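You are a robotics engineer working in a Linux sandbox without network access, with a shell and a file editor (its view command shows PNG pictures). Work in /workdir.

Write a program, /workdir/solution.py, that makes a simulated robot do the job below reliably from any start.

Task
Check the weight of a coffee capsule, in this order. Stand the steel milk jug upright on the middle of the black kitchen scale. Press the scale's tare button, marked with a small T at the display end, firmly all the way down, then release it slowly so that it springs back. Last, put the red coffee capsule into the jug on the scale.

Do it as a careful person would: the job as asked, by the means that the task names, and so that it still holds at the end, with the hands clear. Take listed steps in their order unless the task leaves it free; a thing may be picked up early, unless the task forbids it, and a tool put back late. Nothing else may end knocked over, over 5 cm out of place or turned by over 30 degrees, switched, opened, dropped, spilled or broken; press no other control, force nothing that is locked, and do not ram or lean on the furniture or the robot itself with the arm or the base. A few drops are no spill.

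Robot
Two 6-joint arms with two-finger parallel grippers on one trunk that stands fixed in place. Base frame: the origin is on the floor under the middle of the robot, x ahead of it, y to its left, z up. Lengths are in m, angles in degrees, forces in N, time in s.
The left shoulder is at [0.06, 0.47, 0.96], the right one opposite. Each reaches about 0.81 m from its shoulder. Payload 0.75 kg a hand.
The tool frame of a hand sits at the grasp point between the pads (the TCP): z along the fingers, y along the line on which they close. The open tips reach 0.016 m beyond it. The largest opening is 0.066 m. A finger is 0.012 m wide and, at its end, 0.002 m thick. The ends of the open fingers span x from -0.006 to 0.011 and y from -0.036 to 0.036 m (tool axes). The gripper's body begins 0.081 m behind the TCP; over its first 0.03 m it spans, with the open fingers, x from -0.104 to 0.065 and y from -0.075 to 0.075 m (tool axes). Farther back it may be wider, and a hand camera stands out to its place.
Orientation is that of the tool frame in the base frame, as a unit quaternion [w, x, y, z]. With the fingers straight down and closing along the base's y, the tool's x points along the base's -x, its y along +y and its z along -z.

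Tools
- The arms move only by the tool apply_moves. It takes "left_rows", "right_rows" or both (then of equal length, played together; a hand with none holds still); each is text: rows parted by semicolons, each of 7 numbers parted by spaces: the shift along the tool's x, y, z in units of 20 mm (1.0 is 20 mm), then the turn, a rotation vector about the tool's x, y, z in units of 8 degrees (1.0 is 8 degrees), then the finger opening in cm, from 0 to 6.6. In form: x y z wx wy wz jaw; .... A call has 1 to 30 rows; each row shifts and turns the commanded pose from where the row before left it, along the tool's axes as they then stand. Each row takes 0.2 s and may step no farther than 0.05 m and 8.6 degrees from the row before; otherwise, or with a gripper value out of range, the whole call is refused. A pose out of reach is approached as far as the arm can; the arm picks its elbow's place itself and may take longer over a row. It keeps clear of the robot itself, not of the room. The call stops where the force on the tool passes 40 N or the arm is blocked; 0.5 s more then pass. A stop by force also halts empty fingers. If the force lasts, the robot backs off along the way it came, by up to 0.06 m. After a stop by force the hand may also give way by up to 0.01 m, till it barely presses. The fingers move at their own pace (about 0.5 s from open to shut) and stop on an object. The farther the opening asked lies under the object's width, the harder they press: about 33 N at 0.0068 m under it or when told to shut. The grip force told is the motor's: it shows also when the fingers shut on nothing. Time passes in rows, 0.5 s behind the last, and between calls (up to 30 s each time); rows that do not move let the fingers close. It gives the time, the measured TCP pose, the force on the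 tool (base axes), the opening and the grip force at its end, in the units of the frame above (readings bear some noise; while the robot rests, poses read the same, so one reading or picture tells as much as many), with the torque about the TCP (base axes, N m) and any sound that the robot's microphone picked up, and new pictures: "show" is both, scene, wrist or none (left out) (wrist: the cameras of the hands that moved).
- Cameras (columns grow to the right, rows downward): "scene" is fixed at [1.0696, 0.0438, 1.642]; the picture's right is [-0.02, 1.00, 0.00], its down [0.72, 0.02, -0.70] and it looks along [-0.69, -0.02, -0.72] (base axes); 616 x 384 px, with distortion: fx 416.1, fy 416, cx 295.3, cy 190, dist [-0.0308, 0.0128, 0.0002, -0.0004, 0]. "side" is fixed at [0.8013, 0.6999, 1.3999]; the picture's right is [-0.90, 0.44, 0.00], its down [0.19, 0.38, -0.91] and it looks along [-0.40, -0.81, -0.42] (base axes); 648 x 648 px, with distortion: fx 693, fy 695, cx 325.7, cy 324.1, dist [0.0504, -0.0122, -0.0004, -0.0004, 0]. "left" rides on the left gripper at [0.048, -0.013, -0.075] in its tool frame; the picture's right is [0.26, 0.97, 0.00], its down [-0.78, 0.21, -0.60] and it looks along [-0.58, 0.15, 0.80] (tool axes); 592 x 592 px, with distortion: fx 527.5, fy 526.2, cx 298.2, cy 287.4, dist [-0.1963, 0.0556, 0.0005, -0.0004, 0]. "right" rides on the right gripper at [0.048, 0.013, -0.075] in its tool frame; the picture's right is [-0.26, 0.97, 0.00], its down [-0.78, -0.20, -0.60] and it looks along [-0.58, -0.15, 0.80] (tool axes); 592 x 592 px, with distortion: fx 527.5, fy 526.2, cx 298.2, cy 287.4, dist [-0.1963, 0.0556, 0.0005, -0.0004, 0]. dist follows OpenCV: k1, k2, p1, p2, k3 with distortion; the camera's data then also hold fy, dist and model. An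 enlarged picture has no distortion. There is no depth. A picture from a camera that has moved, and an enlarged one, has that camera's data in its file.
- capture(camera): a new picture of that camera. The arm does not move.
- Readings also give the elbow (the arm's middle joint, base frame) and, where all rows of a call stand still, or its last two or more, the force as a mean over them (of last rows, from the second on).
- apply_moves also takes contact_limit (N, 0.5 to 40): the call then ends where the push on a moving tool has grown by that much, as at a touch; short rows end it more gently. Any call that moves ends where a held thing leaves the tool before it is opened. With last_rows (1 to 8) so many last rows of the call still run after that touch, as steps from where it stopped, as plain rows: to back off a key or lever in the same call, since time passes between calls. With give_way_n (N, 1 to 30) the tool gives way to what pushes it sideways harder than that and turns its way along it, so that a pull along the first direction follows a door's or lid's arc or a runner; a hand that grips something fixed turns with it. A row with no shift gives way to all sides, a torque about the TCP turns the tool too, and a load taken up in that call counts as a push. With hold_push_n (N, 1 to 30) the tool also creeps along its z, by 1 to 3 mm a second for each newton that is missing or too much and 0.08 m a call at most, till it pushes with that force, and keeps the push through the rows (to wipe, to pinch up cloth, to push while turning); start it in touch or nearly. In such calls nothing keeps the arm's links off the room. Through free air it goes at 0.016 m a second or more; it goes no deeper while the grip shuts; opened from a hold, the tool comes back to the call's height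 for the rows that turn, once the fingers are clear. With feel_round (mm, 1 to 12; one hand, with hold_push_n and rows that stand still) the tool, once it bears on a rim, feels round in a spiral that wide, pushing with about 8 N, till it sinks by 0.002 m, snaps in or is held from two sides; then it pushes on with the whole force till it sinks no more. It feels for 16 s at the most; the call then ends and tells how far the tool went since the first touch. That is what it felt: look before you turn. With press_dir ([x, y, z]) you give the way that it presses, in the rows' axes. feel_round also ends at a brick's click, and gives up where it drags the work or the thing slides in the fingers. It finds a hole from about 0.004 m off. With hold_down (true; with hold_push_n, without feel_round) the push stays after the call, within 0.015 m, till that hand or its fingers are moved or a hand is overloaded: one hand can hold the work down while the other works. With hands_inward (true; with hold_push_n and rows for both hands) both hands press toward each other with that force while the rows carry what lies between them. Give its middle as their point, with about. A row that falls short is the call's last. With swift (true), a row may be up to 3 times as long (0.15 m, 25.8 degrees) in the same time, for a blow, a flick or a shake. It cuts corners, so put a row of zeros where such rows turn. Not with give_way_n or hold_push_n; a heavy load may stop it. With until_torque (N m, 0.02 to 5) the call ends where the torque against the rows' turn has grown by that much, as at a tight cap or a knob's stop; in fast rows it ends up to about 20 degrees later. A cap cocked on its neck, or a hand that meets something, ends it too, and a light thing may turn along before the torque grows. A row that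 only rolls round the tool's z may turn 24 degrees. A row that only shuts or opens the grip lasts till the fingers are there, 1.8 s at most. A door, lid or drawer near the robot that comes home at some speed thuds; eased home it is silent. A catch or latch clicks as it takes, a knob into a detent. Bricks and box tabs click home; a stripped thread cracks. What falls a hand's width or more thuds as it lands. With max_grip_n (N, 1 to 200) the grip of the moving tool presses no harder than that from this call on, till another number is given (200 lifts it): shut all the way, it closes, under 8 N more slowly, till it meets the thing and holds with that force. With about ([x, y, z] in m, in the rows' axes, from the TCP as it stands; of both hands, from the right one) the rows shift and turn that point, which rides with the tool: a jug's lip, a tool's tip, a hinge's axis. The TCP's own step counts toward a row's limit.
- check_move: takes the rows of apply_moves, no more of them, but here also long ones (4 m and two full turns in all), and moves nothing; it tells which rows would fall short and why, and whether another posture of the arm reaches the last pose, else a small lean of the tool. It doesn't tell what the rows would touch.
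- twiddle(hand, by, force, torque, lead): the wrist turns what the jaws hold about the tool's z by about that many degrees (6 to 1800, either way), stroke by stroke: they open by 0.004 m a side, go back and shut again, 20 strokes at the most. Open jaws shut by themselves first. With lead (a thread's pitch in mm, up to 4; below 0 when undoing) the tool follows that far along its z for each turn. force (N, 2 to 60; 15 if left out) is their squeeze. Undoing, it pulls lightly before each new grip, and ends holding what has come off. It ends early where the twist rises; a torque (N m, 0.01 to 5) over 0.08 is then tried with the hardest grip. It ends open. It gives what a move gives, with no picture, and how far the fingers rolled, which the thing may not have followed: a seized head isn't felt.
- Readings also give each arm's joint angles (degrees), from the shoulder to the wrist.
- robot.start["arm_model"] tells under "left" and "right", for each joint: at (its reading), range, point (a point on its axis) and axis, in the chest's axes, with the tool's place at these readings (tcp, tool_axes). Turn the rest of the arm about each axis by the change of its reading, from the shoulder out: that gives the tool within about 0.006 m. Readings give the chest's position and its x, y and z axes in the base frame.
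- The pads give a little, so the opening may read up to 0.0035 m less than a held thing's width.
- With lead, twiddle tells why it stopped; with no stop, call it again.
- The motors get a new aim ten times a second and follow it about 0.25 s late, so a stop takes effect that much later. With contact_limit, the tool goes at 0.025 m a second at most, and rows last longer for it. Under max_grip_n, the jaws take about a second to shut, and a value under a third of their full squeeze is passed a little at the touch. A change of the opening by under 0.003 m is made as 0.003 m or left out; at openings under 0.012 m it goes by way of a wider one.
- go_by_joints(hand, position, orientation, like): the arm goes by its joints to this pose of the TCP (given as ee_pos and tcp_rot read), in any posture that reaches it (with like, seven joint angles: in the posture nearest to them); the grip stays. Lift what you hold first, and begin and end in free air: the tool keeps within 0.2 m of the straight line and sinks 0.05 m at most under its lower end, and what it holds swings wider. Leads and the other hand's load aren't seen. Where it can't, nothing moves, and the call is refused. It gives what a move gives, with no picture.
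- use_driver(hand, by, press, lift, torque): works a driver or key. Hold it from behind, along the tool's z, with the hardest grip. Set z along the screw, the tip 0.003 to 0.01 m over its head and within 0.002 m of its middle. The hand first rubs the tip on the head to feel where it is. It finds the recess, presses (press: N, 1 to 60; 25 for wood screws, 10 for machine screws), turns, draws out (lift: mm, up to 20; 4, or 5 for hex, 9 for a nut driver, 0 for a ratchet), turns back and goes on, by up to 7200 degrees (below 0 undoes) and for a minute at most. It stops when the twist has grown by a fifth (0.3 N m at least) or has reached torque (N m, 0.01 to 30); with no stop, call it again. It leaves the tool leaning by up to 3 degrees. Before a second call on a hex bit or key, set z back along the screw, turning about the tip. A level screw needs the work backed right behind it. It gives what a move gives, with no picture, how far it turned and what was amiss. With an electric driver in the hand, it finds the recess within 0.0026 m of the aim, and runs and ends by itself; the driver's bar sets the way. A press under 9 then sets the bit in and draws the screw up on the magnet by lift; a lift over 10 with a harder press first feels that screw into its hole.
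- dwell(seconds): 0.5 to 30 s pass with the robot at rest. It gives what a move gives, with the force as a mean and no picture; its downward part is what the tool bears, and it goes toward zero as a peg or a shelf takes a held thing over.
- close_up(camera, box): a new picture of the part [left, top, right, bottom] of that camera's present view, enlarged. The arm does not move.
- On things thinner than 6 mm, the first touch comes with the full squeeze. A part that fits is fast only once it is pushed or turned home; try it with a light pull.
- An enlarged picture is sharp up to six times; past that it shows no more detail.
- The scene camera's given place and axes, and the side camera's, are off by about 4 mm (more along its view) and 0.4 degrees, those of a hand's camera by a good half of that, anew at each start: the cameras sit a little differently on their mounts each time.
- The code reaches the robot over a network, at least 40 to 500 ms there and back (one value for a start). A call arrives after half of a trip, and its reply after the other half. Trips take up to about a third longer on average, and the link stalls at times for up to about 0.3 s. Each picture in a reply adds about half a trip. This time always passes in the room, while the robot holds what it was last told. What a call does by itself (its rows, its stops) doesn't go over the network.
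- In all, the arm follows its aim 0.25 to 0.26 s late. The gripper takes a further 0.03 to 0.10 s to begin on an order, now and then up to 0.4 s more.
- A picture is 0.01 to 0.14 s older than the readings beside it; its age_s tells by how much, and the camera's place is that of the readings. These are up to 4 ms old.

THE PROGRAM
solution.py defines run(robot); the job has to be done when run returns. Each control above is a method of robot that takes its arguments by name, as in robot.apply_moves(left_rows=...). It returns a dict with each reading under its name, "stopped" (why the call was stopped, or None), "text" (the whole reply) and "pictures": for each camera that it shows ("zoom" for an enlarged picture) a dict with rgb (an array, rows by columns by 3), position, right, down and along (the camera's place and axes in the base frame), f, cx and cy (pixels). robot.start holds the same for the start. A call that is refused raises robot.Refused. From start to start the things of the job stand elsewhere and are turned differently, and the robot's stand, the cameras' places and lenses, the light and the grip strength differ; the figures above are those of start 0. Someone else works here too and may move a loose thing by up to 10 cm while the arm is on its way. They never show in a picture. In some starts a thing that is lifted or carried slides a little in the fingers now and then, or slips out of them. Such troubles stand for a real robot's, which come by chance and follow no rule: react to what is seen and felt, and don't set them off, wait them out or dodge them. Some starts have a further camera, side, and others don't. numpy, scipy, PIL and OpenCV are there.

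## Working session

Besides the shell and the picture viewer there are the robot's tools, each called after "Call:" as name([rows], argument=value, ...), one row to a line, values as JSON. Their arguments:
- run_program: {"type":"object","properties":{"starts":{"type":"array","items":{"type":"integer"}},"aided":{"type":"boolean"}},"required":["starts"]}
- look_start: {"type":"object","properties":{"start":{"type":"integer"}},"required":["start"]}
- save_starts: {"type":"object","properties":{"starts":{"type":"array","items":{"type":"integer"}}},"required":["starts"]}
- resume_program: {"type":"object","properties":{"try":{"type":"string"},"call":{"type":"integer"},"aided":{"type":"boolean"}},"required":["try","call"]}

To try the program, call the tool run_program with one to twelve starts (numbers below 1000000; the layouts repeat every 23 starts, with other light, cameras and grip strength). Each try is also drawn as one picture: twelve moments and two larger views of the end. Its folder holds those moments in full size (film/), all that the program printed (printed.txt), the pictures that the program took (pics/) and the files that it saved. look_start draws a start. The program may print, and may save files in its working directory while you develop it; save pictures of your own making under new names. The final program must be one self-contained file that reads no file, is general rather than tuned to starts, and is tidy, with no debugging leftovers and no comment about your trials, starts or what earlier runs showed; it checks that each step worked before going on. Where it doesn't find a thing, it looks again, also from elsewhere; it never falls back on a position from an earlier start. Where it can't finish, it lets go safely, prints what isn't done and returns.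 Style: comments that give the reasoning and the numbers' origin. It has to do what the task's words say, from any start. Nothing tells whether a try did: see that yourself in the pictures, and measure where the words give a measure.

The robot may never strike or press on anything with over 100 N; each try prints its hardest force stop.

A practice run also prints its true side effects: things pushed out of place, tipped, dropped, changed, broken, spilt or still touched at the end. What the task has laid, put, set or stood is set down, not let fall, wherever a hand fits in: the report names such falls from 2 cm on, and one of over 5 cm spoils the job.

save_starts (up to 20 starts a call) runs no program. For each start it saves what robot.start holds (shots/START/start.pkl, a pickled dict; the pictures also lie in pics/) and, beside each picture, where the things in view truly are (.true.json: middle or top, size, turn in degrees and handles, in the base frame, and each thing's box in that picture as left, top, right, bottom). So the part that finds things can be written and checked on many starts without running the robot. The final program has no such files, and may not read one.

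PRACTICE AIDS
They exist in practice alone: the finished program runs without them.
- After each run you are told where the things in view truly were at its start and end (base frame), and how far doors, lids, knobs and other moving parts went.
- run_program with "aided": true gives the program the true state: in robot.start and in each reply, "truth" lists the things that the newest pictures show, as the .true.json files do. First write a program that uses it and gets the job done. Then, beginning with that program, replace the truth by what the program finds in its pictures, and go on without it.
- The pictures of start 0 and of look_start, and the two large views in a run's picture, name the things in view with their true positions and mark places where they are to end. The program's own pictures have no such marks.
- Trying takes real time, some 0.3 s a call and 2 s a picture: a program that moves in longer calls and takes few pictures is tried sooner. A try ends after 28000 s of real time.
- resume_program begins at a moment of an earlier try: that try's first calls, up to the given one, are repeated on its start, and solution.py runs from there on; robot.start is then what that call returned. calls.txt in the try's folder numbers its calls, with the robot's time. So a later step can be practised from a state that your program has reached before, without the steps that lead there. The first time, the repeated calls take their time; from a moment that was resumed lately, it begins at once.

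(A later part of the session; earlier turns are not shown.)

```bash
cd /workdir && sed -n 831,1240p solution.py
```

```text
def box_gap(points, middle, half):
    """Distance from a box; below 0 inside it."""
    over = abs(points - middle) - half
    return norm(np.maximum(over, 0)) + np.minimum(over.max(axis=-1), 0)


def drum_gap(points, radius, height):
    """Distance from an upright cylinder on the origin; below 0 inside it."""
    return box_gap(np.stack([norm(points[..., :2]), points[..., Z]], axis=-1), 0, (radius, height))


def thing_gap(name, points):
    """Distance from a thing, for points in its own frame."""
    if name == "scale":
        return box_gap(points, 0, (*SCALE_HALF, BUTTON[Z]))
    if name == "capsule":
        return drum_gap(points, CAPSULE_CUP[0, 0], CAPSULE_CUP[-1, 1])
    return np.minimum(drum_gap(points, JUG_FOOT, JUG_HEIGHT),       # with handle and spout
                      box_gap(points, (0.013, 0, 0.06), (0.061, HANDLE_RADIUS, 0.03)))


class FreeMap:
    """Where the worktop has been seen to be bare. All else counts as low clutter."""

    CLUTTER_HEIGHT = 0.022                  # a saucer's
    CELL, CORNER, SIZE = 0.003, np.array([0.1, -0.75]), (270, 500)      # all that the arms reach

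    def __init__(self):
        self.cells = np.moveaxis(np.indices(self.SIZE), 0, -1) * self.CELL + self.CORNER
        self.bare = np.zeros(self.SIZE, np.uint8)
        self.room = np.zeros(self.SIZE)     # how far each cell is from one that is not bare

    def mark(self, bare):
        self.bare |= bare
        self.room = self.CELL * cv2.distanceTransform(self.bare, cv2.DIST_L2, 5)

    def add(self, view, wood, camera, table):
        """A cell is bare if the sight lines through the space over it all end on `wood`."""
        bare = np.ones(self.SIZE, np.uint8)
        for height in table + np.linspace(0, self.CLUTTER_HEIGHT, 3):
            points = place(np.linalg.inv(camera), np.insert(self.cells, Z, height, axis=-1))
            bare &= sample(view.visible * wood, view.project(points)) > 0.5
        # Each view is trimmed by what it may be off, or two together could wipe out a thin spoon.
        doubt = 0.003 if view.camera in SHOULDER else 0.009
        self.mark(self.CELL * cv2.distanceTransform(bare, cv2.DIST_L2, 5) > doubt)

    def gap(self, points, table):
        cells = np.clip(np.round((points[..., :2] - self.CORNER) / self.CELL), 0,
                        np.subtract(self.SIZE, 1)).astype(int)
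        return np.maximum(self.room[cells[..., X], cells[..., Y]],
                          points[..., Z] - table - self.CLUTTER_HEIGHT)


# ---------------------------------------------------------------- moving among the things

class Mover:
    """Moves the hands to true poses, as the belief has them."""

    # Hands travel this high over the table, so that a held capsule passes 2 cm over the jug.
    TRAVEL_HEIGHT = SCALE_TOP + JUG_HEIGHT + 0.045

    def __init__(self, robot):
        self.robot, self.belief, self.free = robot, Belief(), FreeMap()
        self.arms = {side: Arm(robot, side) for side in SHOULDER}
        self.busy = None                    # the arm that is out of its parking place

    def where(self, arm):
        return self.belief.tool(arm.side, arm.joints)

    def gap(self, points, ignore=()):
        """How far these points are from clutter and from the things known."""
        gaps = [thing_gap(name, place(np.linalg.inv(self.belief.thing(name)), points))
                for name in self.belief.found if name not in ignore]
        if "clutter" not in ignore:
            gaps.append(self.free.gap(points, self.belief.table))
        return np.min(gaps, axis=0)

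    def clearance(self, arm, tools, opening, ignore=()):
        """The least gap of a hand at these poses, and of its forearm, a rod 7 cm thick."""
        waist, rise, bend = np.moveaxis(inverse(arm.side, tools)[..., :3], -1, 0)
        elbow = (shift(*SHOULDER[arm.side]) @ turn(Z, waist) @ turn(Y, -rise) @ shift(UPPER_ARM)
                 @ turn(Y, bend))
        forearm = place(elbow, np.outer(np.linspace(0, FOREARM, 7), (1, 0, 0)))
        return np.minimum(self.gap(place(tools, hand_points(opening)), ignore).min(axis=-1),
                          self.gap(forearm, ignore).min(axis=-1) - 0.035)

    def height(self, tools, opening):
        """How high the lowest point of a hand is over the table."""
        return place(tools, hand_points(opening))[..., Z].min(axis=-1) - self.belief.table

    # Up and down is done by the shoulder alone. That works at any reach, where going straight
    # up would run out of arm, and the other joints' friction keeps them where they are.

    def lifted(self, arm, tools, height):
        joints = self.belief.joints(arm.side, tools)
        joints[..., RISE] += height / norm((tools @ TIPS)[..., :2, 3] - SHOULDER[arm.side][:2])
        return self.belief.tool(arm.side, joints)

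    def raised(self, arm, joints):
        """These joint angles with the upper arm raised till the hand is at travel height."""
        options = joints + np.outer(np.arange(0, 50) * DEG, np.eye(6)[RISE])
        heights = self.height(self.belief.tool(arm.side, options), arm.jaw)
        return options[np.argmax(heights > self.TRAVEL_HEIGHT)]

    def follow(self, arm, path, pace, learn=True):
        path = np.array(path)
        if leeway(path).min() < min(-3 * DEG, leeway(arm.joints) - DEG):
            raise Trouble(f"the {arm.side} arm cannot reach that far")
        if self.busy is not arm:
            self.park()
            self.busy = arm
        for _ in range(3):
            stopped = arm.follow(path, pace, learn)
            if not stopped:
                return
            # With the elbow nearly straight, the joints' friction alone can read as 40 N.
            if "force" not in stopped or arm.joints[BEND] > 40 * DEG:
                break
            path = path[norm(path - arm.joints).argmin():]
        raise Trouble(f"the {arm.side} arm {stopped}")

    def swing(self, arm, tool, pace=0.012, learn=True):
        """A short move with each joint turning evenly. Nothing is to be learnt about friction
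        from a move that ends against something."""
        self.follow(arm, [self.belief.joints(arm.side, tool)], pace, learn)

    def rise(self, arm):
        self.follow(arm, [self.raised(arm, arm.joints)], 0.025)

    def travel(self, arm, tool):
        """Takes a hand to a pose: directly if that way is clear, else over the top."""
        goal = self.belief.joints(arm.side, tool)
        way = self.belief.tool(arm.side, np.linspace(arm.joints, goal, 20))
        gaps = np.minimum(self.clearance(arm, way, arm.jaw), self.height(way, arm.jaw))
        if gaps.min() > min(0.05, gaps[0] - 0.002, gaps[-1] - 0.002):
            self.follow(arm, [goal], 0.035)
        else:
            count = int(abs(goal - arm.joints).max() / (15 * DEG)) + 3
            top = [self.raised(arm, joints) for joints in np.linspace(arm.joints, goal, count)]
            self.follow(arm, top + [goal], 0.04)

    def straight(self, arm, tool, pace=0.012):
        """Moves the fingertips on a straight line, at `pace` metres a row."""
        start, end = self.where(arm) @ TIPS, tool @ TIPS
        step = step_between(start, end)
        count = int(max(norm(step[:3]) / pace, norm(step[3:]) / (5 * DEG))) + 1
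        poses = np.array([start @ from_step(step * (k + 1) / count) for k in range(count)])
        self.follow(arm, self.belief.joints(arm.side, poses @ np.linalg.inv(TIPS)), 0.04)

    def settle(self, arm, tool):
        """Goes straight to a pose and corrects what friction leaves. A correction may itself
        overshoot by some millimetres, so each further one needs a larger miss to be worth it."""
        learnt = arm.lead_range.copy()
        for enough in 0.002, 0.003, 0.004, 0.005:
            self.straight(arm, tool)
            miss = norm((tool @ TIPS - self.where(arm) @ TIPS)[:3, 3])
            if not enough < miss < 0.014:   # friction and load leave about a centimetre at most
                break
        if miss > 0.007:
            arm.lead_range = learnt
            raise Trouble(f"something holds the {arm.side} hand back")

    def parking(self, arm):
        """Ahead of its shoulder and high, where a hand is out of the way and out of sight."""
        return hand_at(SHOULDER[arm.side] + (0.24, 0, 0.19), 0, 0)

    def park(self):
        if self.busy:
            self.travel(self.busy, self.parking(self.busy))
            self.busy = None


# ---------------------------------------------------------------- looking for the things

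class Looker(Mover):
    """Keeps the belief up to date with the fixed cameras and the hands' cameras."""

    # From this far a thing's outline fits between the open fingers in a hand's picture.
    VIEW_DISTANCE = {"scale": 0.33, "jug": 0.21, "capsule": 0.18}
    WORKTOP, WORKTOP_SPAN = np.array([0.5, 0.0]), 0.5       # a square round all that the arms reach

    def __init__(self, robot):
        super().__init__(robot)
        self.fixed_views = {camera: View(camera, robot.start["pictures"][camera])
                            for camera in ("scene", "side") if camera in robot.start["pictures"]}
        self.fingers_seen = set()
        self.refuted = []                   # names and places where a close look showed nothing
        self.lost_at = {}                   # where the hand was when a thing left it

    def hand_view(self, arm):
        """A picture from a hand's camera, with its fingers blanked out."""
        view = View(arm.side, self.robot.capture(camera=arm.side)["pictures"][arm.side])
        view.mount, view.tool = arm.mount, view.pose @ np.linalg.inv(arm.mount)
        if arm.side not in self.fingers_seen and self.belief.see_fingers(view, arm.opening):
            self.fingers_seen.add(arm.side)
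        tool = np.linalg.inv(view.mount @ from_step(self.belief[f"{arm.side} camera"]))
        for side in 1, -1:
            corners = finger_corners(arm.opening, side, np.linspace(0, 0.06, 7)).reshape(-1, 3)
            view.hide(place(tool, corners), 5 if arm.side in self.fingers_seen else 20)
        self.belief.drift(arm.side)
        return view

    def fixed_view(self, camera):
        return View(camera, self.robot.capture(camera=camera)["pictures"][camera])

    def close_up(self, camera, point, span):
        """An enlarged picture of `span` metres round a point, with the busy hand blanked out.
        None if the camera does not cover that point."""
        whole = self.fixed_views[camera]
        to_camera = np.linalg.inv(self.belief.camera(whole))
        seen = place(to_camera, point[None])[0]
        pixel, radius = whole.project(seen) - View.PAD, whole.focal * span / norm(seen)
        size = np.array(whole.visible.shape[::-1]) - 2 * View.PAD
        if np.any(pixel < 0) or np.any(pixel > size):
            return None
        box = np.clip([pixel - radius, pixel + radius], 0, size).astype(int).ravel().tolist()
        view = View(camera, self.robot.close_up(camera=camera, box=box)["pictures"]["zoom"])
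        if self.busy:
            hand = hand_points(self.busy.opening)
            for part in hand[:, Z] > -0.04, hand[:, Z] < -0.03:     # the fingers and the body
                view.hide(place(to_camera @ self.where(self.busy), hand[part]), 8)
        return view

    def middle(self, name):
        return self.belief.thing(name)[:3, 3] + (0, 0, OUTLINE_HEIGHT[name])

    def past_jug(self, view):
        """The view without what the jug covers; its steel shows other things where they are not."""
        view = copy.copy(view)
        if "jug" in self.belief.found:
            body = rings([(JUG_FOOT + 0.004, 0), (JUG_FOOT + 0.004, JUG_HEIGHT)])
            view.hide(place(self.belief.in_view(view, "jug"), body), 3)
        return view

    def see(self, view, name, centre, span=0.15):
        """By default as far round as someone may have moved a thing, and half as much again."""
        if view is None:
            return None
        return self.belief.see(view if name == "jug" else self.past_jug(view), name, centre, span)

    def map_clutter(self, view):
        wood = np.float32(view.wood > 0.28)
        if "capsule" in self.belief.found:      # known by its shape, so not clutter
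            body = rings(np.r_[CAPSULE_FLANGE, CAPSULE_CUP] + (0.002, 0))
            body = place(self.belief.in_view(view, "capsule"), body)
            wood = np.maximum(wood, view.cover(body, 2))
        self.free.add(self.past_jug(view), wood, self.belief.camera(view), self.belief.table)
        if "jug" in self.belief.found:          # nor is there any under it and its handle's reach
            self.free.mark(norm(self.free.cells - self.belief["jug"][:2]) < JUG_FOOT + 0.022)

    def viewpoints(self, arm, point, distance):
        """Hand poses from which the camera sees a point between and ahead of the fingertips,
        the steepest view first."""
        heading, lean = combinations(np.arange(-60, 61, 15), np.arange(-15, 46, 5))
        tools = hand_at((0, 0, 0), bearing(point - SHOULDER[arm.side]) + heading, lean)
        cameras = tools @ arm.mount
        sight = cameras[:, :3, :3] @ np.array([0, -0.18, 1]) / np.hypot(0.18, 1)
        tools[:, :3, 3] += point - distance * sight - cameras[:, :3, 3]
        joints = self.belief.joints(arm.side, tools)
        good = (leeway(joints) > 3 * DEG) & (self.clearance(arm, tools, WIDE_OPEN) > 0.025)
        order = np.argsort(abs(lean) + 0.3 * abs(heading)
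                           + np.maximum(40 * DEG - joints[:, BEND], 0))
        return tools[order[good[order]]]

    def look_from(self, arm, tool):
        self.travel(arm, tool)
        if arm.jaw < WIDE_OPEN:
            arm.set_jaw(WIDE_OPEN)
        return self.hand_view(arm)

    def survey(self, name):
        """Seeks a thing all over the worktop with the fixed cameras. Tells whether it showed."""
        self.park()
        for camera in self.fixed_views:
            view = self.past_jug(self.fixed_view(camera))
            spots = self.belief.candidates(view, name, self.WORKTOP, self.WORKTOP_SPAN, 5)
            for x, y, _, height in spots:
                point = np.array([x, y, self.belief.table + height + OUTLINE_HEIGHT[name]])
                if any(name == other and norm(point[:2] - at) < 0.03 for other, at in self.refuted):
                    continue
                span = self.VIEW_DISTANCE[name] / 2
                if self.see(self.close_up(camera, point, span), name, point, 0.05):
                    return True
        return False

    def find(self, name):
        """Seeks a thing with the fixed cameras, then with the hands': first where it was lost,
        then all over. Each view from 0.38 m covers about 0.3 m of the worktop."""
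        if self.survey(name):
            return
        looks = [self.lost_at.pop(name)] if name in self.lost_at else []
        for arm in self.arms.values():
            looks += [(arm, (x, y * np.sign(SHOULDER[arm.side][Y]))) for x, y in (
                (0.45, 0.0), (0.38, 0.15), (0.58, 0.15), (0.62, 0.4), (0.4, 0.4))]
        for arm, spot in looks:
            point = np.r_[spot, self.belief.table]
            for tool in self.viewpoints(arm, point, 0.38)[:1]:
                if self.see(self.look_from(arm, tool), name, point, 0.25):
                    return
        raise Trouble(f"the {name} is nowhere to be seen")

    def inspect(self, arm, name):
        """Looks at a thing from close by, till it is seen where it was believed to be.
        If it does not show, looks from farther off. Gives the last view."""
        farther = False
        for attempt in range(6):
            point = self.middle(name)
            # The scale's near end looms large, so the aim is 3 cm to that side of its middle.
            toward = (SHOULDER[arm.side] - point) * (1, 1, 0)
            aim = point + (name == "scale") * 0.03 * toward / norm(toward)
            tools = self.viewpoints(arm, aim, self.VIEW_DISTANCE[name] + 0.12 * farther)
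            if len(tools) == 0:
                break
            # The fingers must have shown before a grasp. Against black they don't: try elsewhere.
            choice = 0 if arm.side in self.fingers_seen else 5 * attempt % len(tools)
            view = self.look_from(arm, tools[choice])
            seen = self.see(view, name, point)
            fingers_done = arm.side in self.fingers_seen or name == "scale" or attempt > 2
            if seen == "there" and fingers_done and not farther:
                self.map_clutter(view)
                return view
            if seen is None and farther:
                break
            farther = seen is None
        self.refuted.append((name, point[:2]))
        del self.belief.found[name]
        raise Trouble(f"the {name} is not where it was thought to be")

    def check_unmoved(self, name):
        """A check by the scene camera, for when the hand's own has no view. It is good to some
        millimetres across its line of sight, so only a shift of 12 mm changes the belief.
        Tells whether the thing showed; the arm may hide it."""
        before, point = copy.deepcopy(self.belief), self.middle(name)
        seen = self.see(self.close_up("scene", point, 0.2), name, point)
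        sight = point - self.fixed_views["scene"].pose[:3, 3]
        if norm(np.cross(self.middle(name) - point, sight)) > 0.012 * norm(sight):
            raise Trouble(f"the {name} has been moved")
        self.belief = before
        return seen is not None

    def confirm(self, arm, name):
        """The last look before a touch, from where the hand has lined up. The scale is too
        large to show from there, but any other thing that no camera finds has gone."""
        seen = self.see(self.hand_view(arm), name, self.middle(name))
        if seen == "moved":
            raise Trouble(f"the {name} has been moved")
        if seen is None and not self.check_unmoved(name) and name != "scale":
            del self.belief.found[name]
            raise Trouble(f"the {name} is no longer in front of the hand")

    def read_display(self, arm):
        """Reads the scale's display; from other sides as well, if glare hides it."""
        point = place(self.belief.thing("scale"), np.array([[*DISPLAY, SCALE_TOP]]))[0]
        tools = self.viewpoints(arm, point, 0.22)
        for tool in tools[::len(tools) // 3 + 1]:
            view = self.look_from(arm, tool)
            self.see(view, "scale", self.middle("scale"))
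            reading = view.read_display(self.belief.in_view(view, "scale"))
            if reading:
                return reading
        return None


# ---------------------------------------------------------------- choosing hands and grasps

APPROACH = 0.05                             # hands line up this far back along their fingers
LIFT = 0.055                                # clears the scale even if the jug slides 3 cm down
# The fingers come in about 1.5 cm off each side of the jug's wall, and 1 cm off the capsule's cup.
OPENING = {"jug": 0.036, "capsule": 0.046}
PUSH_OPENING = 0.056                        # the tips then meet the jug 45 degrees to each side
# Leaning adds reach; past 50 degrees the hand's camera would come down on the worktop.
LEANS = np.arange(0, 51, 5)


def jug_grasps():
    """Hand poses in the jug's frame, their leans and their costs.

    The jug is too wide for the hand, so its wall is pinched, clear of handle and spout. Held
    so, it stays upright if the grip falters; held by the handle, it would swing and tip over.
    The hand leans along the wall, with the covered part of the pads centred on it. That part
    grows longer with the lean and the wall is curved, so a leaning hand goes in less deep."""
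    azimuth, heading, lean = combinations(np.outer((1, -1), np.arange(50, 131, 10)).ravel(),
                                          (90, -90), LEANS)
    tips = np.stack(np.broadcast_arrays(JUG_RIM - 0.001, 0.008 * np.tan(lean) * np.sign(heading),
                                        JUG_HEIGHT - 0.023 + 0.009 * lean), axis=-1)
    return turn(Z, azimuth) @ hand_at(tips, heading, lean), lean, 0.3 * np.cos(azimuth) ** 2


def capsule_grasps(lying):
    """The same for the capsule: by its cup, with the tips 1 cm up, clear of the flange.
    On its side it is best taken across its axis, else along it."""
    heading, lean = combinations(np.arange(0, 360, 10), LEANS)
    costs = lying * (0.5 * np.sin(heading) ** 2 + 1.5 * np.sin(2 * heading) ** 2)
    return hand_at((0, 0, 0.015), heading, lean) @ shift(z=0.006), lean, costs


def lean_cost(name, lean):
    """Past 30 degrees the pads only wedge on the jug's curved wall, and it twists in them."""
    return 0.7 * lean + (name == "jug") * np.maximum(lean / (10 * DEG) - 3, 0) ** 2


class Planner(Looker):
    """Weighs the ways to do a step. A cost of 1 is a slight drawback, 4 a real risk."""

    RELAY_COST, PUSH_COST, WORST_COST = 2.0, 5.0, 14.0
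    YAWS = np.arange(0, 360, 15) * DEG

    def pan(self):
        return self.belief.thing("scale") @ shift(*PAN)
```

```bash
cd /workdir && sed -n 1241,1700p solution.py
```

```text
    def worker(self):
        """The arm that works at the scale: the one whose shoulder is nearer."""
        return min(self.arms.values(), key=lambda arm: norm(self.pan()[:3, 3] - SHOULDER[arm.side]))

    def strain(self, arm, tools):
        """The cost of reaching these poses and of lining up behind them. A stretched arm is
        less exact and reads much friction, so an elbow bend of 30 degrees costs 1."""
        joints = self.belief.joints(arm.side, np.stack([tools, tools @ shift(z=-APPROACH)]))
        spare = leeway(joints)
        cost = np.maximum(3 - joints[..., BEND] / (15 * DEG), 0) ** 2
        return np.where(spare > 0, cost + np.maximum(1 - spare / (10 * DEG), 0), np.inf).max(axis=0)

    def crowding(self, arm, tools, opening, ignore):
        """The cost of what is near a hand that comes to these poses and leaves them:
        1 for a gap of 1 cm, 4 for a touch."""
        lined_up = tools @ shift(z=-APPROACH)
        stages = np.stack([tools, tools @ shift(z=-APPROACH / 2), lined_up,
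                           self.lifted(arm, tools, LIFT), self.lifted(arm, lined_up, LIFT)])
        gap = self.clearance(arm, stages, opening, ignore).min(axis=0)
        return np.maximum(2 - gap / 0.01, 0) ** 2

    def pick_costs(self, arm, name, ways):
        tools = self.belief.thing(name) @ ways
        costs = self.strain(arm, tools) + 0.4 * (arm is not self.busy)      # no idle change of arms
        near = np.isfinite(costs)
        if near.any():
            costs[near] += self.crowding(arm, tools[near], OPENING[name], [name])
        return costs

    def best_carry(self, arm, name, ways, costs, goals, goal_costs):
        """The cheapest pair of a grasp and a place to set the thing down with it."""
        chosen = np.flatnonzero(costs <= costs.min() + 5)
        turning = abs(wrap(bearing(goals[:, :3, X]) - self.belief[name][2]))
        totals = (costs[chosen, None] + self.strain(arm, goals @ ways[chosen, None])
                  + goal_costs + turning / (600 * DEG))
        # Crowding is slow to reckon, so only the best are tested for it.
        way, goal = np.unravel_index(np.argsort(totals, axis=None)[:300], totals.shape)
        grasps = ways[chosen[way]]
        totals = totals[way, goal] + self.crowding(arm, goals[goal] @ grasps, OPENING[name], [name])
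        best = totals.argmin()
        return totals[best], arm, grasps[best], goals[goal[best]]

    def pan_goals(self, short):
        """The jug's poses on the pan, or `short` of its middle toward the working arm, and
        their costs. The foot stays on the glass and off the display, and the handle should
        not stand in the way to the button."""
        scale = self.belief.thing("scale")
        toward = place(np.linalg.inv(scale), SHOULDER[self.worker().side][None])[0, :2] - PAN[:2]
        room = np.array([-DISPLAY[X] - DISPLAY_HALF[X], SCALE_HALF[Y]]) - JUG_FOOT - 0.005
        spot = np.clip(PAN[:2] + short * toward / norm(toward), -room, room)
        off_button = abs(wrap(self.YAWS - bearing(BUTTON - PAN)))
        return (scale @ shift(*spot, SCALE_TOP) @ turn(Z, self.YAWS),
                np.maximum(1 - off_button / (70 * DEG), 0) + self.PUSH_COST * (short > 0))

    def relay_goals(self, arm, name):
        """Poses on bare worktop where this arm can leave a thing and the working arm can take
        it over, with their costs."""
        worker, (x, y) = self.worker(), np.mgrid[0.2:0.75:0.015, -0.5:0.5:0.015].reshape(2, -1)
        radius, grip = (JUG_FOOT, 0.07) if name == "jug" else (CAPSULE_FLANGE[0, 0], 0.01)
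        spots = np.c_[x, y, np.full(len(x), self.belief.table)]
        room = self.gap(spots, [name]) - radius
        spots, room = spots[room > 0.012], room[room > 0.012]

        def reaching(arm):
            heading = bearing(spots - SHOULDER[arm.side])
            return np.min([self.strain(arm, hand_at(spots + (0, 0, grip), heading, lean))
                           + lean_cost(name, lean) for lean in LEANS * DEG], axis=0)

        way = norm(spots - self.belief.thing(name)[:3, 3]) + norm(self.pan()[:3, 3] - spots)
        costs = (self.RELAY_COST + reaching(worker) + np.maximum(2 - room / 0.02, 0) ** 2
                 + (way - way.min(initial=1)) / 0.3)
        best = np.argsort(costs + reaching(arm))[:12]
        # With handle and spout in line with the working arm, the wall is free on both sides.
        askance = self.YAWS - bearing(spots[best] - SHOULDER[worker.side])[:, None]
        return ((shift(*spots[best].T)[:, None] @ turn(Z, self.YAWS)).reshape(-1, 4, 4),
                (costs[best, None] + 0.3 * np.sin(askance) ** 2).ravel())

    def plan(self, name, arms):
        """The next move of a thing by one of these arms: its cost, the arm, the grasp, and the
        pose to set it down at, which is None for the jug's inside. If the working arm cannot
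        well take the thing and bring it there in one go, it is first put where it can. If the
        pan is far, the jug is set on the scale short of it, to be pushed the rest of the way."""
        worker = self.worker()
        ways, leans, costs = (jug_grasps() if name == "jug" else
                              capsule_grasps(self.belief.found[name] is lying_capsule_outline))
        picks = {arm: costs + lean_cost(name, leans) + self.pick_costs(arm, name, ways)
                 for arm in arms}
        direct = picks.get(worker, np.array([np.inf]))
        options = [(direct.min(), worker, ways[direct.argmin()], None)]
        for arm, pick in picks.items():
            if pick.min() + self.RELAY_COST < direct.min():
                goals, goal_costs = self.relay_goals(arm, name)
                if len(goals):
                    options.append(self.best_carry(arm, name, ways, pick, goals, goal_costs))
        if name == "jug" and direct.min() == min(option[0] for option in options) < np.inf:
            options = [self.best_carry(worker, name, ways, direct, *self.pan_goals(short))
                       for short in ([0.0] if self.belief.on_scale("jug") else [0.0, 0.035, 0.06])]
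        return min(options, key=lambda option: option[0])

    def plan_push(self, arm):
        """The first and last pose of a push of the jug to the pan's middle; None if there is no
        easy one. The open fingertips cradle it, which centres it between them. They bear on it
        25 mm up, where it cannot tip, and come down behind the reach of its handle."""
        jug, pan = self.belief.thing("jug")[:3, 3], self.pan()[:3, 3]
        # The tips' upper corners lead their middle by 5 mm; the arm gives by 3 mm as it pushes.
        cradle = np.sqrt(JUG_FOOT ** 2 - (PUSH_OPENING / 2) ** 2) + 0.005 - 0.003
        behind = np.array([[-HANDLE[:, 0].max() - 0.02, 0, 0.025], [-cradle, 0, 0.025]])
        tools = (shift(*np.transpose([jug, pan])) @ turn(Z, bearing(pan - jug))
                 @ hand_at(behind, 0, 45 * DEG))
        crowding = self.crowding(arm, tools, PUSH_OPENING, ["jug"])
        return tools if self.strain(arm, tools).max() + crowding.max() < 4 else None

    def plan_press(self, arm):
        """The pose, in the scale's frame, with the shut fingertips' lowest edge on the button."""
        scale = self.belief.thing("scale")
        button = place(scale, BUTTON[None])[0]
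        heading, lean, roll = combinations(np.arange(-45, 46, 15), np.arange(10, 51, 5),
                                           np.arange(-60, 61, 20))
        tools = hand_at(button, bearing(button - SHOULDER[arm.side]) + heading, lean, roll)
        corners = place(tools, np.concatenate([finger_corners(0, side, 0) for side in (1, -1)]))
        # The corners within about a millimetre of the lowest one touch as well.
        lowest = np.exp((button[Z] - corners[..., Z:]) / 0.001)
        tools[:, :3, 3] += button - (corners * lowest).sum(axis=1) / lowest.sum(axis=1)
        costs = (self.strain(arm, tools) + lean + 0.5 * abs(roll) + 0.2 * abs(heading)
                 + self.crowding(arm, tools, 0.03, ["scale", "clutter"]))
        if costs.min() > self.WORST_COST:
            raise Trouble("the hand has no safe way to the tare button")
        return np.linalg.inv(scale) @ tools[costs.argmin()]

    def plan_drop(self, arm, opening):
        """The pose with the capsule as deep in the jug as the fingers go at this opening.
        They widen too fast to reach the bottom."""
        mouth = self.middle("jug")
        heading, lean = combinations(np.arange(-30, 31, 15), np.arange(0, 66, 5))
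        tools = hand_at(mouth, bearing(mouth - SHOULDER[arm.side]) + heading, lean) @ shift(z=0.007)
        points = place(tools, hand_points(opening)) - mouth
        # All that comes within 6 mm of the wall, or over the handle, stays 4 mm over the rim.
        radius = norm(points[..., :2])
        over_jug = (radius > JUG_RIM - 0.006) & (radius < HANDLE[:, 0].max() + 0.015)
        depth = np.where(over_jug, points[..., Z], np.inf).min(axis=1) - 0.004
        tools[:, Z, 3] -= depth
        costs = self.strain(arm, tools) - depth / 0.02 + 0.2 * abs(heading)
        if costs.min() > self.WORST_COST:
            raise Trouble("the hand cannot reach into the jug")
        return tools[costs.argmin()]


# ---------------------------------------------------------------- the job

class Job(Planner):
    # The squeeze: all there is for the steel jug, little for the thin capsule.
    SQUEEZE = {"jug": 200, "capsule": 8}
    # What the opening reads on the jug's wall, and on the capsule's cup or flange.
    HELD_WIDTH = {"jug": (0.0012, 0.011), "capsule": (0.017, 0.040)}
    # How well a thing's place is known after it has been set down: it may have slid in the grip.
    SET_DOWN = (0.008, 0.008, 10 * DEG, 0, 0, 0)

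    def __init__(self, robot):
        super().__init__(robot)
        self.corrected = self.tared = self.loaded = False

    def holds(self, arm, name):
        least, most = self.HELD_WIDTH[name]
        return arm.jaw == 0 and least < arm.opening < most

    def check_hold(self, arm, name):
        if not self.holds(arm, name):
            raise Trouble(f"the {name} is not in the fingers")

    def let_go(self, arm, name):
        arm.set_jaw(OPENING[name])
        self.straight(arm, self.where(arm) @ shift(z=-APPROACH))

    def grasp(self, arm, name, grasp):
        self.travel(arm, self.belief.thing(name) @ grasp @ shift(z=-APPROACH))
        self.confirm(arm, name)
        arm.set_jaw(OPENING[name])
        self.settle(arm, self.belief.thing(name) @ grasp)
        arm.set_jaw(0, self.SQUEEZE[name])
        if not self.holds(arm, name):
            self.let_go(arm, name)
            self.belief.put(name, self.belief[name][:4], self.SET_DOWN, self.belief.found[name])
            raise Trouble(f"the fingers missed the {name}")

    def carry_level(self, arm, grasp, goal, height):
        """Takes the jug to over `goal`, upright and low. The wrist goes straight, which keeps
        it in reach, while the hand turns the way that its roll joint allows."""
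        start = self.where(arm) @ np.linalg.inv(grasp)
        start = shift(*start[:2, 3], goal[Z, 3]) @ turn(Z, bearing(start[:3, X]))
        wrists = np.array([start, goal]) @ grasp @ shift(z=-HAND_LENGTH)
        waist = bearing(wrists[:, :3, 3] - SHOULDER[arm.side])
        yaw = np.diff(waist + wrap(bearing(-wrists[:, :3, X]) - waist))[0]
        count = int(max(abs(yaw) / (6 * DEG), norm(goal[:3, 3] - start[:3, 3]) / 0.02)) + 2
        path = turn(Z, np.linspace(0, yaw, count)) @ wrists[0]
        path[:, :3, 3] = np.linspace(*wrists[:, :3, 3], count)
        tools = self.lifted(arm, path @ shift(z=HAND_LENGTH), height)
        self.follow(arm, self.belief.joints(arm.side, tools), 0.03)

    def set_down(self, arm, name, grasp, goal):
        """Brings a held thing to stand at `goal`; the fingers still hold it."""
        tool, height = goal @ grasp, SCALE_TOP * (goal[Z, 3] > self.belief.table + SCALE_TOP / 2)
        if name == "jug":
            # Pinched at one side, it hangs askew by 4 degrees, its foot 4.5 mm nearer the hand.
            tool[:2, 3] -= 0.0045 * (tool @ TIPS - goal)[:2, 3] / JUG_RIM
            self.carry_level(arm, grasp, goal, LIFT - height)
        else:
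            self.travel(arm, self.lifted(arm, tool, LIFT))
        self.check_hold(arm, name)
        self.swing(arm, self.lifted(arm, tool, 0.015))
        # Aiming 5 mm too low makes sure of the touch; the soft arm presses with some 4 N.
        self.swing(arm, self.lifted(arm, tool, -0.005), 0.004, learn=False)
        spot = [*goal[:2, 3], bearing(goal[:3, X]), height]
        self.belief.put(name, spot, self.SET_DOWN, OUTLINE[name])
        if height:
            self.check_unmoved("scale")

    def put_into_jug(self, arm):
        opening = arm.opening + 0.008       # the pads give by up to 3.5 mm; the rest frees it
        tool = self.plan_drop(arm, opening)
        self.rise(arm)
        self.travel(arm, self.lifted(arm, tool, 0.06))
        self.check_unmoved("jug")
        self.swing(arm, self.lifted(arm, tool, 0.035))
        self.check_hold(arm, "capsule")
        self.settle(arm, tool)
        arm.set_jaw(opening)
        self.rise(arm)

    def move(self, name):
        """Moves a thing one stage on. What has become of it, the next step's looks will tell."""
        self.park()
        self.free = FreeMap()
        for camera in self.fixed_views:
            self.map_clutter(self.fixed_view(camera))
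        # The close looks may show that the other arm does better. That one then keeps the task.
        arm = self.plan(name, self.arms.values())[1]
        for last_choice in False, True:
            if arm is self.worker():
                self.inspect(arm, "scale" if name == "jug" else "jug")
            if name == "capsule" and not self.jug_centred():
                return
            self.inspect(arm, name)
            arms = [arm] if last_choice else self.arms.values()
            cost, best_arm, grasp, goal = self.plan(name, arms)
            if best_arm is arm:
                break
            arm = best_arm
        if cost > self.WORST_COST:
            raise Trouble(f"neither hand has a safe way to move the {name}")
        self.grasp(arm, name, grasp)
        origin = self.belief.thing(name)
        del self.belief.found[name]
        try:
            self.swing(arm, self.lifted(arm, origin @ grasp, LIFT))
            self.check_hold(arm, name)
            if goal is None:
                self.put_into_jug(arm)
            else:
                self.set_down(arm, name, grasp, goal)
                self.let_go(arm, name)
        except Trouble:
            self.belief.found.pop(name, None)
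            self.lost_at[name] = arm, self.where(arm)[:2, 3]
            if self.holds(arm, name):       # where it came from, there is room and the arm reaches
                self.swing(arm, self.lifted(arm, self.where(arm), 0.03))
                self.set_down(arm, name, grasp, origin)
                self.let_go(arm, name)
            raise

    def push_jug(self):
        """Slides a jug that stands on the scale to the middle. Tells whether it could."""
        arm = self.worker()
        tools = self.plan_push(arm) if self.belief.on_scale("jug") else None
        if tools is None:
            return False
        self.travel(arm, self.lifted(arm, tools[0], LIFT))
        self.check_unmoved("jug")
        arm.set_jaw(PUSH_OPENING)
        self.settle(arm, tools[0])
        self.straight(arm, tools[1], 0.006)
        spot = [*self.pan()[:2, 3], self.belief["jug"][2], SCALE_TOP]
        self.belief.put("jug", spot, self.SET_DOWN, jug_outline)
        arm.set_jaw(WIDE_OPEN)
        self.straight(arm, tools[0])
        return True

    def jug_offset(self):
        return norm((self.belief.thing("jug") - self.pan())[:2, 3])

    def jug_centred(self):
        """Within 12 mm of the pan's middle. Once it has been corrected or the scale tared,
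        up to 2 cm, half the radius of its foot, is not worth the risk of another touch."""
        allowed = 0.02 if self.corrected or self.tared else 0.012
        return self.belief.on_scale("jug") and self.jug_offset() < allowed

    def tare(self):
        arm = self.worker()
        press = self.plan_press(arm)
        self.travel(arm, self.lifted(arm, self.belief.thing("scale") @ press, LIFT))
        self.confirm(arm, "scale")
        arm.set_jaw(0)
        tool = self.belief.thing("scale") @ press
        self.settle(arm, self.lifted(arm, tool, 0.008))
        # Some 6 N take the button down to its stop, 2 mm deep, where it clicks; twice that is firm.
        # Friction may eat up part of the push, so if no click comes, half as much again is tried.
        touch, arm.heard = self.belief.joints(arm.side, tool), ""
        self.follow(arm, [touch, pushing_down(arm.side, touch, 12)], 0.003, learn=False)
        if "click" not in arm.heard:
            self.follow(arm, [pushing_down(arm.side, touch, 18)], 0.003, learn=False)
        clicked = "click" in arm.heard
        self.swing(arm, self.lifted(arm, tool, 0.008), 0.001, learn=False)      # 5 mm a second
        self.rise(arm)
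        if not clicked:
            del self.belief.found["scale"]  # to be sought afresh
            raise Trouble("the tare button did not click")
        if self.read_display(arm) == "weight":
            raise Trouble("the display has not gone to zero")
        self.tared = True

    def capsule_in_jug(self):
        """The jug's wall can hide the capsule from every camera. So it counts as inside
        when the display has left zero and it is not seen lying anywhere else."""
        arm = self.worker()
        if self.read_display(arm) == "zero":
            return False
        view = self.inspect(arm, "jug")
        return not (self.see(view, "capsule", self.middle("jug")) or self.survey("capsule"))

    def step(self):
        """Does the next thing that is due. Tells whether the job is done."""
        for name in "scale", "jug":
            if name not in self.belief.found:
                self.find(name)
        if "capsule" not in self.belief.found and not self.loaded:
            self.loaded = self.tared and self.capsule_in_jug()
            if not self.loaded:
                self.find("capsule")
        if self.loaded and self.jug_centred():
            return True
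        if self.jug_offset() < SCALE_HALF[Y] and not (self.tared and self.jug_centred()):
            self.inspect(self.worker(), "jug")
            self.inspect(self.worker(), "scale")
        if not self.jug_centred():
            self.corrected = self.belief.on_scale("jug")
            self.tared = self.loaded        # an empty jug that is set anew is tared anew
            if not self.push_jug():
                self.move("jug")
        elif not self.tared:
            self.tare()
        elif not self.loaded:
            self.move("capsule")
        return False

    def back_off(self):
        """Lets go of anything still held, low over the worktop, and lifts the hand clear."""
        arm = self.busy
        if arm:
            for name in self.HELD_WIDTH:
                if self.holds(arm, name):
                    low = 0.068 if name == "jug" else 0.01      # the tips' height in a grasp
                    drop = (self.where(arm) @ TIPS)[Z, 3] - self.belief.table - low
                    self.swing(arm, self.lifted(arm, self.where(arm), -drop), 0.006, learn=False)
                    self.let_go(arm, name)
            self.rise(arm)

    def not_done(self):
        standing = {"scale", "jug"} <= self.belief.found.keys() and self.jug_centred()
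        steps = {"the jug is not on the middle of the scale": standing,
                 "the scale is not tared": self.tared, "the capsule is not in the jug": self.loaded}
        return [text for text, done in steps.items() if not done]

    def work(self):
        for arm in self.arms.values():
            arm.go_by_joints(self.parking(arm))
        # The job takes four to six steps; the rest is for troubles, but not one over and over.
        troubles = []
        for _ in range(40):
            try:
                self.back_off()
                if self.step():
                    break
            except (Trouble, self.robot.Refused) as trouble:
                print(f"Trouble: {trouble}.")
                troubles.append(str(trouble))
                if troubles.count(str(trouble)) == 6:
                    break


def run(robot):
    job = Job(robot)
    job.work()
    try:
        job.back_off()
        job.park()
    except (Trouble, robot.Refused) as trouble:
        print(f"The hand could not be parked: {trouble}.")
    missing = job.not_done()
    print("Not done: " + "; ".join(missing) + "." if missing else "Done.")
```

Call:
run_program(starts=[207,208,209,210,211,212,213,214,215,216,217,218], aided=false)

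```text
start 207: the program ran to its end; ended at 152 s after 81 calls; force stops 0; side effects: none; picture: runs/029_start207/film.png
truly, at the start (base frame, m): milk pitcher middle [0.426, -0.132, 0.945], turned -67.0 degrees; kitchen scale pan top [0.673, 0.18, 0.918], turned -90.0 degrees; kitchen scale tare button middle [0.569, 0.125, 0.919], slid to -0.0 (shut 0.0, open 0.002); coffee capsule middle [0.556, -0.076, 0.913], turned 91.0 degrees
truly, at the end (base frame, m): milk pitcher middle [0.683, 0.163, 0.963], turned -52.0 degrees; kitchen scale pan top [0.673, 0.18, 0.918], turned -90.0 degrees; kitchen scale tare button middle [0.569, 0.125, 0.919], slid to -0.0 (shut 0.0, open 0.002); coffee capsule middle [0.671, 0.176, 0.935], turned 117.0 degrees
truly, parts that move: kitchen scale tare button slides from 0 (shut) to 2 (open) mm: -0 at the start, -0 to 2 on the way, -0 at the end
Done.

start 208: the program ran to its end; ended at 222 s after 115 calls; force stops 0; side effects: none; picture: runs/029_start208/film.png
truly, at the start (base frame, m): milk pitcher middle [0.313, -0.128, 0.945], turned -135.0 degrees; kitchen scale pan top [0.628, 0.078, 0.918], turned -90.0 degrees; kitchen scale tare button middle [0.524, 0.023, 0.919], slid to -0.0 (shut 0.0, open 0.002); coffee capsule middle [0.541, -0.082, 0.913], turned -24.0 degrees; saucer middle [0.62, -0.222, 0.91], turned -90.0 degrees
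truly, at the end (base frame, m): milk pitcher middle [0.64, 0.061, 0.963], turned -61.0 degrees; kitchen scale pan top [0.628, 0.078, 0.918], turned -90.0 degrees; kitchen scale tare button middle [0.524, 0.023, 0.919], slid to -0.0 (shut 0.0, open 0.002); coffee capsule middle [0.627, 0.088, 0.935], turned -21.0 degrees; teaspoon middle [0.62, -0.48, 0.907], turned -6.0 degrees
truly, parts that move: kitchen scale tare button slides from 0 (shut) to 2 (open) mm: -0 at the start, -0 to 2 on the way, -0 at the end
Trouble: the jug is no longer in front of the hand.
Done.

start 209: the program ran to its end; ended at 359 s after 196 calls; force stops 0; side effects: none; picture: runs/029_start209/film.png
truly, at the start (base frame, m): milk pitcher middle [0.452, -0.164, 0.945], turned -52.0 degrees; kitchen scale pan top [0.616, 0.03, 0.918], turned -90.0 degrees; kitchen scale tare button middle [0.512, -0.025, 0.919], slid to -0.0 (shut 0.0, open 0.002); coffee capsule middle [0.666, -0.11, 0.913], turned -135.0 degrees; saucer middle [0.608, -0.27, 0.91], turned -90.0 degrees; kitchen scale middle [0.598, 0.03, 0.909], turned -90.0 degrees
truly, at the end (base frame, m): milk pitcher middle [0.624, 0.009, 0.963], turned -60.0 degrees; kitchen scale pan top [0.616, 0.03, 0.918], turned -90.0 degrees; kitchen scale tare button middle [0.512, -0.025, 0.919], slid to -0.0 (shut 0.0, open 0.002); coffee capsule middle [0.605, 0.022, 0.936], turned -82.0 degrees
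truly, parts that move: kitchen scale tare button slides from 0 (shut) to 2 (open) mm: -0 at the start, -0 to 2 on the way, -0 at the end
Trouble: the right arm stopped in row 1 (right hand): the held thing left the tool; the commanded pose is now the measured one.
Trouble: the capsule has been moved.
Trouble: the left arm stopped in row 7 (left hand): the held thing left the tool; the commanded pose is now the measured one.
Trouble: the capsule is not where it was thought to be.
Done.

start 210: the program ran to its end; ended at 218 s after 107 calls; force stops 0; side effects: none; picture: runs/029_start210/film.png
truly, at the start (base frame, m): milk pitcher middle [0.365, -0.148, 0.945], turned -30.0 degrees; kitchen scale pan top [0.551, 0.08, 0.918], turned -90.0 degrees; kitchen scale tare button middle [0.447, 0.025, 0.919], slid to -0.0 (shut 0.0, open 0.002); coffee capsule middle [0.541, -0.098, 0.913], turned -130.0 degrees; kitchen scale middle [0.533, 0.08, 0.909], turned -90.0 degrees; saucer middle [0.543, -0.22, 0.91], turned -90.0 degrees
truly, at the end (base frame, m): milk pitcher middle [0.572, 0.07, 0.963], turned -26.0 degrees; kitchen scale pan top [0.551, 0.08, 0.918], turned -90.0 degrees; kitchen scale tare button middle [0.447, 0.025, 0.919], slid to -0.0 (shut 0.0, open 0.002); coffee capsule middle [0.561, 0.066, 0.936], turned -105.0 degrees; saucer middle [0.543, -0.22, 0.91], turned -90.0 degrees; teaspoon middle [0.62, -0.38, 0.907], turned -6.0 degrees
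truly, parts that move: kitchen scale tare button slides from 0 (shut) to 2 (open) mm: -0 at the start, -0 to 2 on the way, -0 at the end
Trouble: the jug is no longer in front of the hand.
Done.

start 211: the program ran to its end; ended at 142 s after 88 calls; force stops 0; side effects: none; picture: runs/029_start211/film.png
truly, at the start (base frame, m): milk pitcher middle [0.398, 0.062, 0.945], turned 137.0 degrees; kitchen scale pan top [0.594, 0.23, 0.918], turned -90.0 degrees; kitchen scale tare button middle [0.49, 0.175, 0.919], slid to -0.0 (shut 0.0, open 0.002); coffee capsule middle [0.503, 0.085, 0.913], turned -62.0 degrees; kitchen scale middle [0.576, 0.23, 0.909], turned -90.0 degrees
truly, at the end (base frame, m): milk pitcher middle [0.586, 0.242, 0.963], turned 135.0 degrees; kitchen scale pan top [0.594, 0.23, 0.918], turned -90.0 degrees; kitchen scale tare button middle [0.49, 0.175, 0.919], slid to -0.0 (shut 0.0, open 0.002); coffee capsule middle [0.585, 0.223, 0.935], turned 35.0 degrees; kitchen scale middle [0.576, 0.23, 0.909], turned -90.0 degrees
truly, parts that move: kitchen scale tare button slides from 0 (shut) to 2 (open) mm: -0 at the start, -0 to 2 on the way, -0 at the end
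Trouble: the capsule has been moved.
Done.

start 212: the program ran to its end; ended at 122 s after 76 calls; force stops 0; side effects: none; picture: runs/029_start212/film.png
truly, at the start (base frame, m): milk pitcher middle [0.386, -0.026, 0.945], turned -163.0 degrees; kitchen scale pan top [0.628, 0.197, 0.918], turned -90.0 degrees; kitchen scale tare button middle [0.524, 0.142, 0.919], slid to -0.0 (shut 0.0, open 0.002); coffee capsule middle [0.445, 0.106, 0.913], turned 42.0 degrees; kitchen scale middle [0.61, 0.197, 0.909], turned -90.0 degrees
truly, at the end (base frame, m): milk pitcher middle [0.614, 0.202, 0.963], turned 167.0 degrees; kitchen scale pan top [0.628, 0.197, 0.918], turned -90.0 degrees; kitchen scale tare button middle [0.524, 0.142, 0.919], slid to -0.0 (shut 0.0, open 0.002); coffee capsule middle [0.635, 0.192, 0.936], turned 77.0 degrees
truly, parts that move: kitchen scale tare button slides from 0 (shut) to 2 (open) mm: -0 at the start, -0 to 2 on the way, -0 at the end
Done.

start 213: the program ran to its end; ended at 109 s after 74 calls; force stops 0; side effects: none; picture: runs/029_start213/film.png
truly, at the start (base frame, m): milk pitcher middle [0.355, 0.006, 0.945], turned -36.0 degrees; kitchen scale pan top [0.537, 0.28, 0.918], turned -90.0 degrees; kitchen scale tare button middle [0.433, 0.225, 0.919], slid to -0.0 (shut 0.0, open 0.002); coffee capsule middle [0.531, 0.138, 0.913], turned -20.0 degrees; kitchen scale middle [0.519, 0.28, 0.909], turned -90.0 degrees
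truly, at the end (base frame, m): milk pitcher middle [0.553, 0.266, 0.963], turned -30.0 degrees; kitchen scale pan top [0.537, 0.28, 0.918], turned -90.0 degrees; kitchen scale tare button middle [0.433, 0.225, 0.919], slid to -0.0 (shut 0.0, open 0.002); coffee capsule middle [0.545, 0.266, 0.936], turned -166.0 degrees; kitchen scale middle [0.519, 0.28, 0.909], turned -90.0 degrees
truly, parts that move: kitchen scale tare button slides from 0 (shut) to 2 (open) mm: -0 at the start, -0 to 2 on the way, -0 at the end
Done.

start 214: the program ran to its end; ended at 209 s after 104 calls; force stops 0; side effects: none; picture: runs/029_start214/film.png
truly, at the start (base frame, m): milk pitcher middle [0.362, -0.122, 0.945], turned 136.0 degrees; kitchen scale pan top [0.628, 0.117, 0.918], turned -90.0 degrees; kitchen scale tare button middle [0.524, 0.062, 0.919], slid to -0.0 (shut 0.0, open 0.002); coffee capsule middle [0.45, 0.063, 0.913], turned 159.0 degrees
truly, at the end (base frame, m): milk pitcher middle [0.617, 0.124, 0.963], turned 131.0 degrees; kitchen scale pan top [0.628, 0.117, 0.918], turned -90.0 degrees; kitchen scale tare button middle [0.524, 0.062, 0.919], slid to -0.0 (shut 0.0, open 0.002); coffee capsule middle [0.616, 0.121, 0.935], turned -22.0 degrees; teaspoon middle [0.62, -0.38, 0.907], turned -6.0 degrees
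truly, parts that move: kitchen scale tare button slides from 0 (shut) to 2 (open) mm: -0 at the start, -0 to 2 on the way, -0 at the end
Trouble: the jug has been moved.
Done.

start 215: the program ran to its end; ended at 124 s after 77 calls; force stops 0; side effects: none; picture: runs/029_start215/film.png
truly, at the start (base frame, m): milk pitcher middle [0.427, -0.088, 0.945], turned 69.0 degrees; kitchen scale pan top [0.685, 0.18, 0.918], turned -90.0 degrees; kitchen scale tare button middle [0.581, 0.125, 0.919], slid to -0.0 (shut 0.0, open 0.002); coffee capsule middle [0.656, 0.035, 0.913], turned -68.0 degrees
truly, at the end (base frame, m): milk pitcher middle [0.676, 0.199, 0.963], turned 111.0 degrees; kitchen scale pan top [0.685, 0.18, 0.918], turned -90.0 degrees; kitchen scale tare button middle [0.581, 0.125, 0.919], slid to -0.0 (shut 0.0, open 0.002); coffee capsule middle [0.68, 0.183, 0.935], turned -53.0 degrees
truly, parts that move: kitchen scale tare button slides from 0 (shut) to 2 (open) mm: -0 at the start, -0 to 2 on the way, -0 at the end
Done.

start 216: the program ran to its end; ended at 149 s after 95 calls; force stops 0; side effects: none; picture: runs/029_start216/film.png
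truly, at the start (base frame, m): milk pitcher middle [0.311, -0.12, 0.945], turned 6.0 degrees; kitchen scale pan top [0.487, 0.08, 0.918], turned -90.0 degrees; kitchen scale tare button middle [0.383, 0.025, 0.919], slid to -0.0 (shut 0.0, open 0.002); coffee capsule middle [0.312, -0.021, 0.913], turned 47.0 degrees; saucer middle [0.479, -0.22, 0.91], turned -90.0 degrees; kitchen scale middle [0.469, 0.08, 0.909], turned -90.0 degrees
truly, at the end (base frame, m): milk pitcher middle [0.506, 0.075, 0.963], turned 5.0 degrees; kitchen scale tare button middle [0.383, 0.025, 0.919], slid to -0.0 (shut 0.0, open 0.002); coffee capsule middle [0.486, 0.066, 0.936], turned -46.0 degrees; saucer middle [0.479, -0.22, 0.91], turned -90.0 degrees; teaspoon middle [0.62, -0.38, 0.907], turned -6.0 degrees
truly, parts that move: kitchen scale tare button slides from 0 (shut) to 2 (open) mm: -0 at the start, -0 to 2 on the way, -0 at the end
Trouble: the left arm stopped in row 8 (left hand): the held thing left the tool; the commanded pose is now the measured one.
Done.

start 217: the program ran to its end; ended at 154 s after 87 calls; force stops 0; side effects: none; picture: runs/029_start217/film.png
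truly, at the start (base frame, m): milk pitcher middle [0.361, 0.011, 0.945], turned 167.0 degrees; kitchen scale pan top [0.562, 0.18, 0.918], turned -90.0 degrees; kitchen scale tare button middle [0.458, 0.125, 0.919], slid to -0.0 (shut 0.0, open 0.002); coffee capsule middle [0.58, 0.056, 0.913], turned -58.0 degrees; kitchen scale middle [0.544, 0.18, 0.909], turned -90.0 degrees
truly, at the end (base frame, m): milk pitcher middle [0.552, 0.187, 0.963], turned 143.0 degrees; kitchen scale pan top [0.562, 0.18, 0.918], turned -90.0 degrees; kitchen scale tare button middle [0.458, 0.125, 0.919], slid to -0.0 (shut 0.0, open 0.002); coffee capsule middle [0.555, 0.176, 0.936], turned -157.0 degrees
truly, parts that move: kitchen scale tare button slides from 0 (shut) to 2 (open) mm: -0 at the start, -0 to 2 on the way, -0 at the end
Trouble: the jug has been moved.
Done.

start 218: the program ran to its end; ended at 212 s after 109 calls; force stops 6, the hardest at 40 N; side effects: none; picture: runs/029_start218/film.png
truly, at the start (base frame, m): milk pitcher middle [0.299, -0.134, 0.945], turned 124.0 degrees; kitchen scale pan top [0.523, 0.08, 0.918], turned -90.0 degrees; kitchen scale tare button middle [0.419, 0.025, 0.919], slid to -0.0 (shut 0.0, open 0.002); coffee capsule middle [0.519, -0.098, 0.913], turned 15.0 degrees; saucer middle [0.515, -0.22, 0.91], turned -90.0 degrees; kitchen scale middle [0.505, 0.08, 0.909], turned -90.0 degrees
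truly, at the end (base frame, m): milk pitcher middle [0.517, 0.091, 0.963], turned 121.0 degrees; kitchen scale pan top [0.523, 0.08, 0.918], turned -90.0 degrees; kitchen scale tare button middle [0.419, 0.025, 0.919], slid to -0.0 (shut 0.0, open 0.002); coffee capsule middle [0.53, 0.08, 0.935], turned 7.0 degrees; saucer middle [0.515, -0.22, 0.91], turned -90.0 degrees; teaspoon middle [0.62, -0.38, 0.907], turned -6.0 degrees
truly, parts that move: kitchen scale tare button slides from 0 (shut) to 2 (open) mm: -0 at the start, -0 to 2 on the way, -0 at the end
Trouble: the left arm stopped in row 3 (left hand): the force on the tool passed its limit at 40 N (the readings are from after the stop); the commanded pose is now the measured one.
Done.
```

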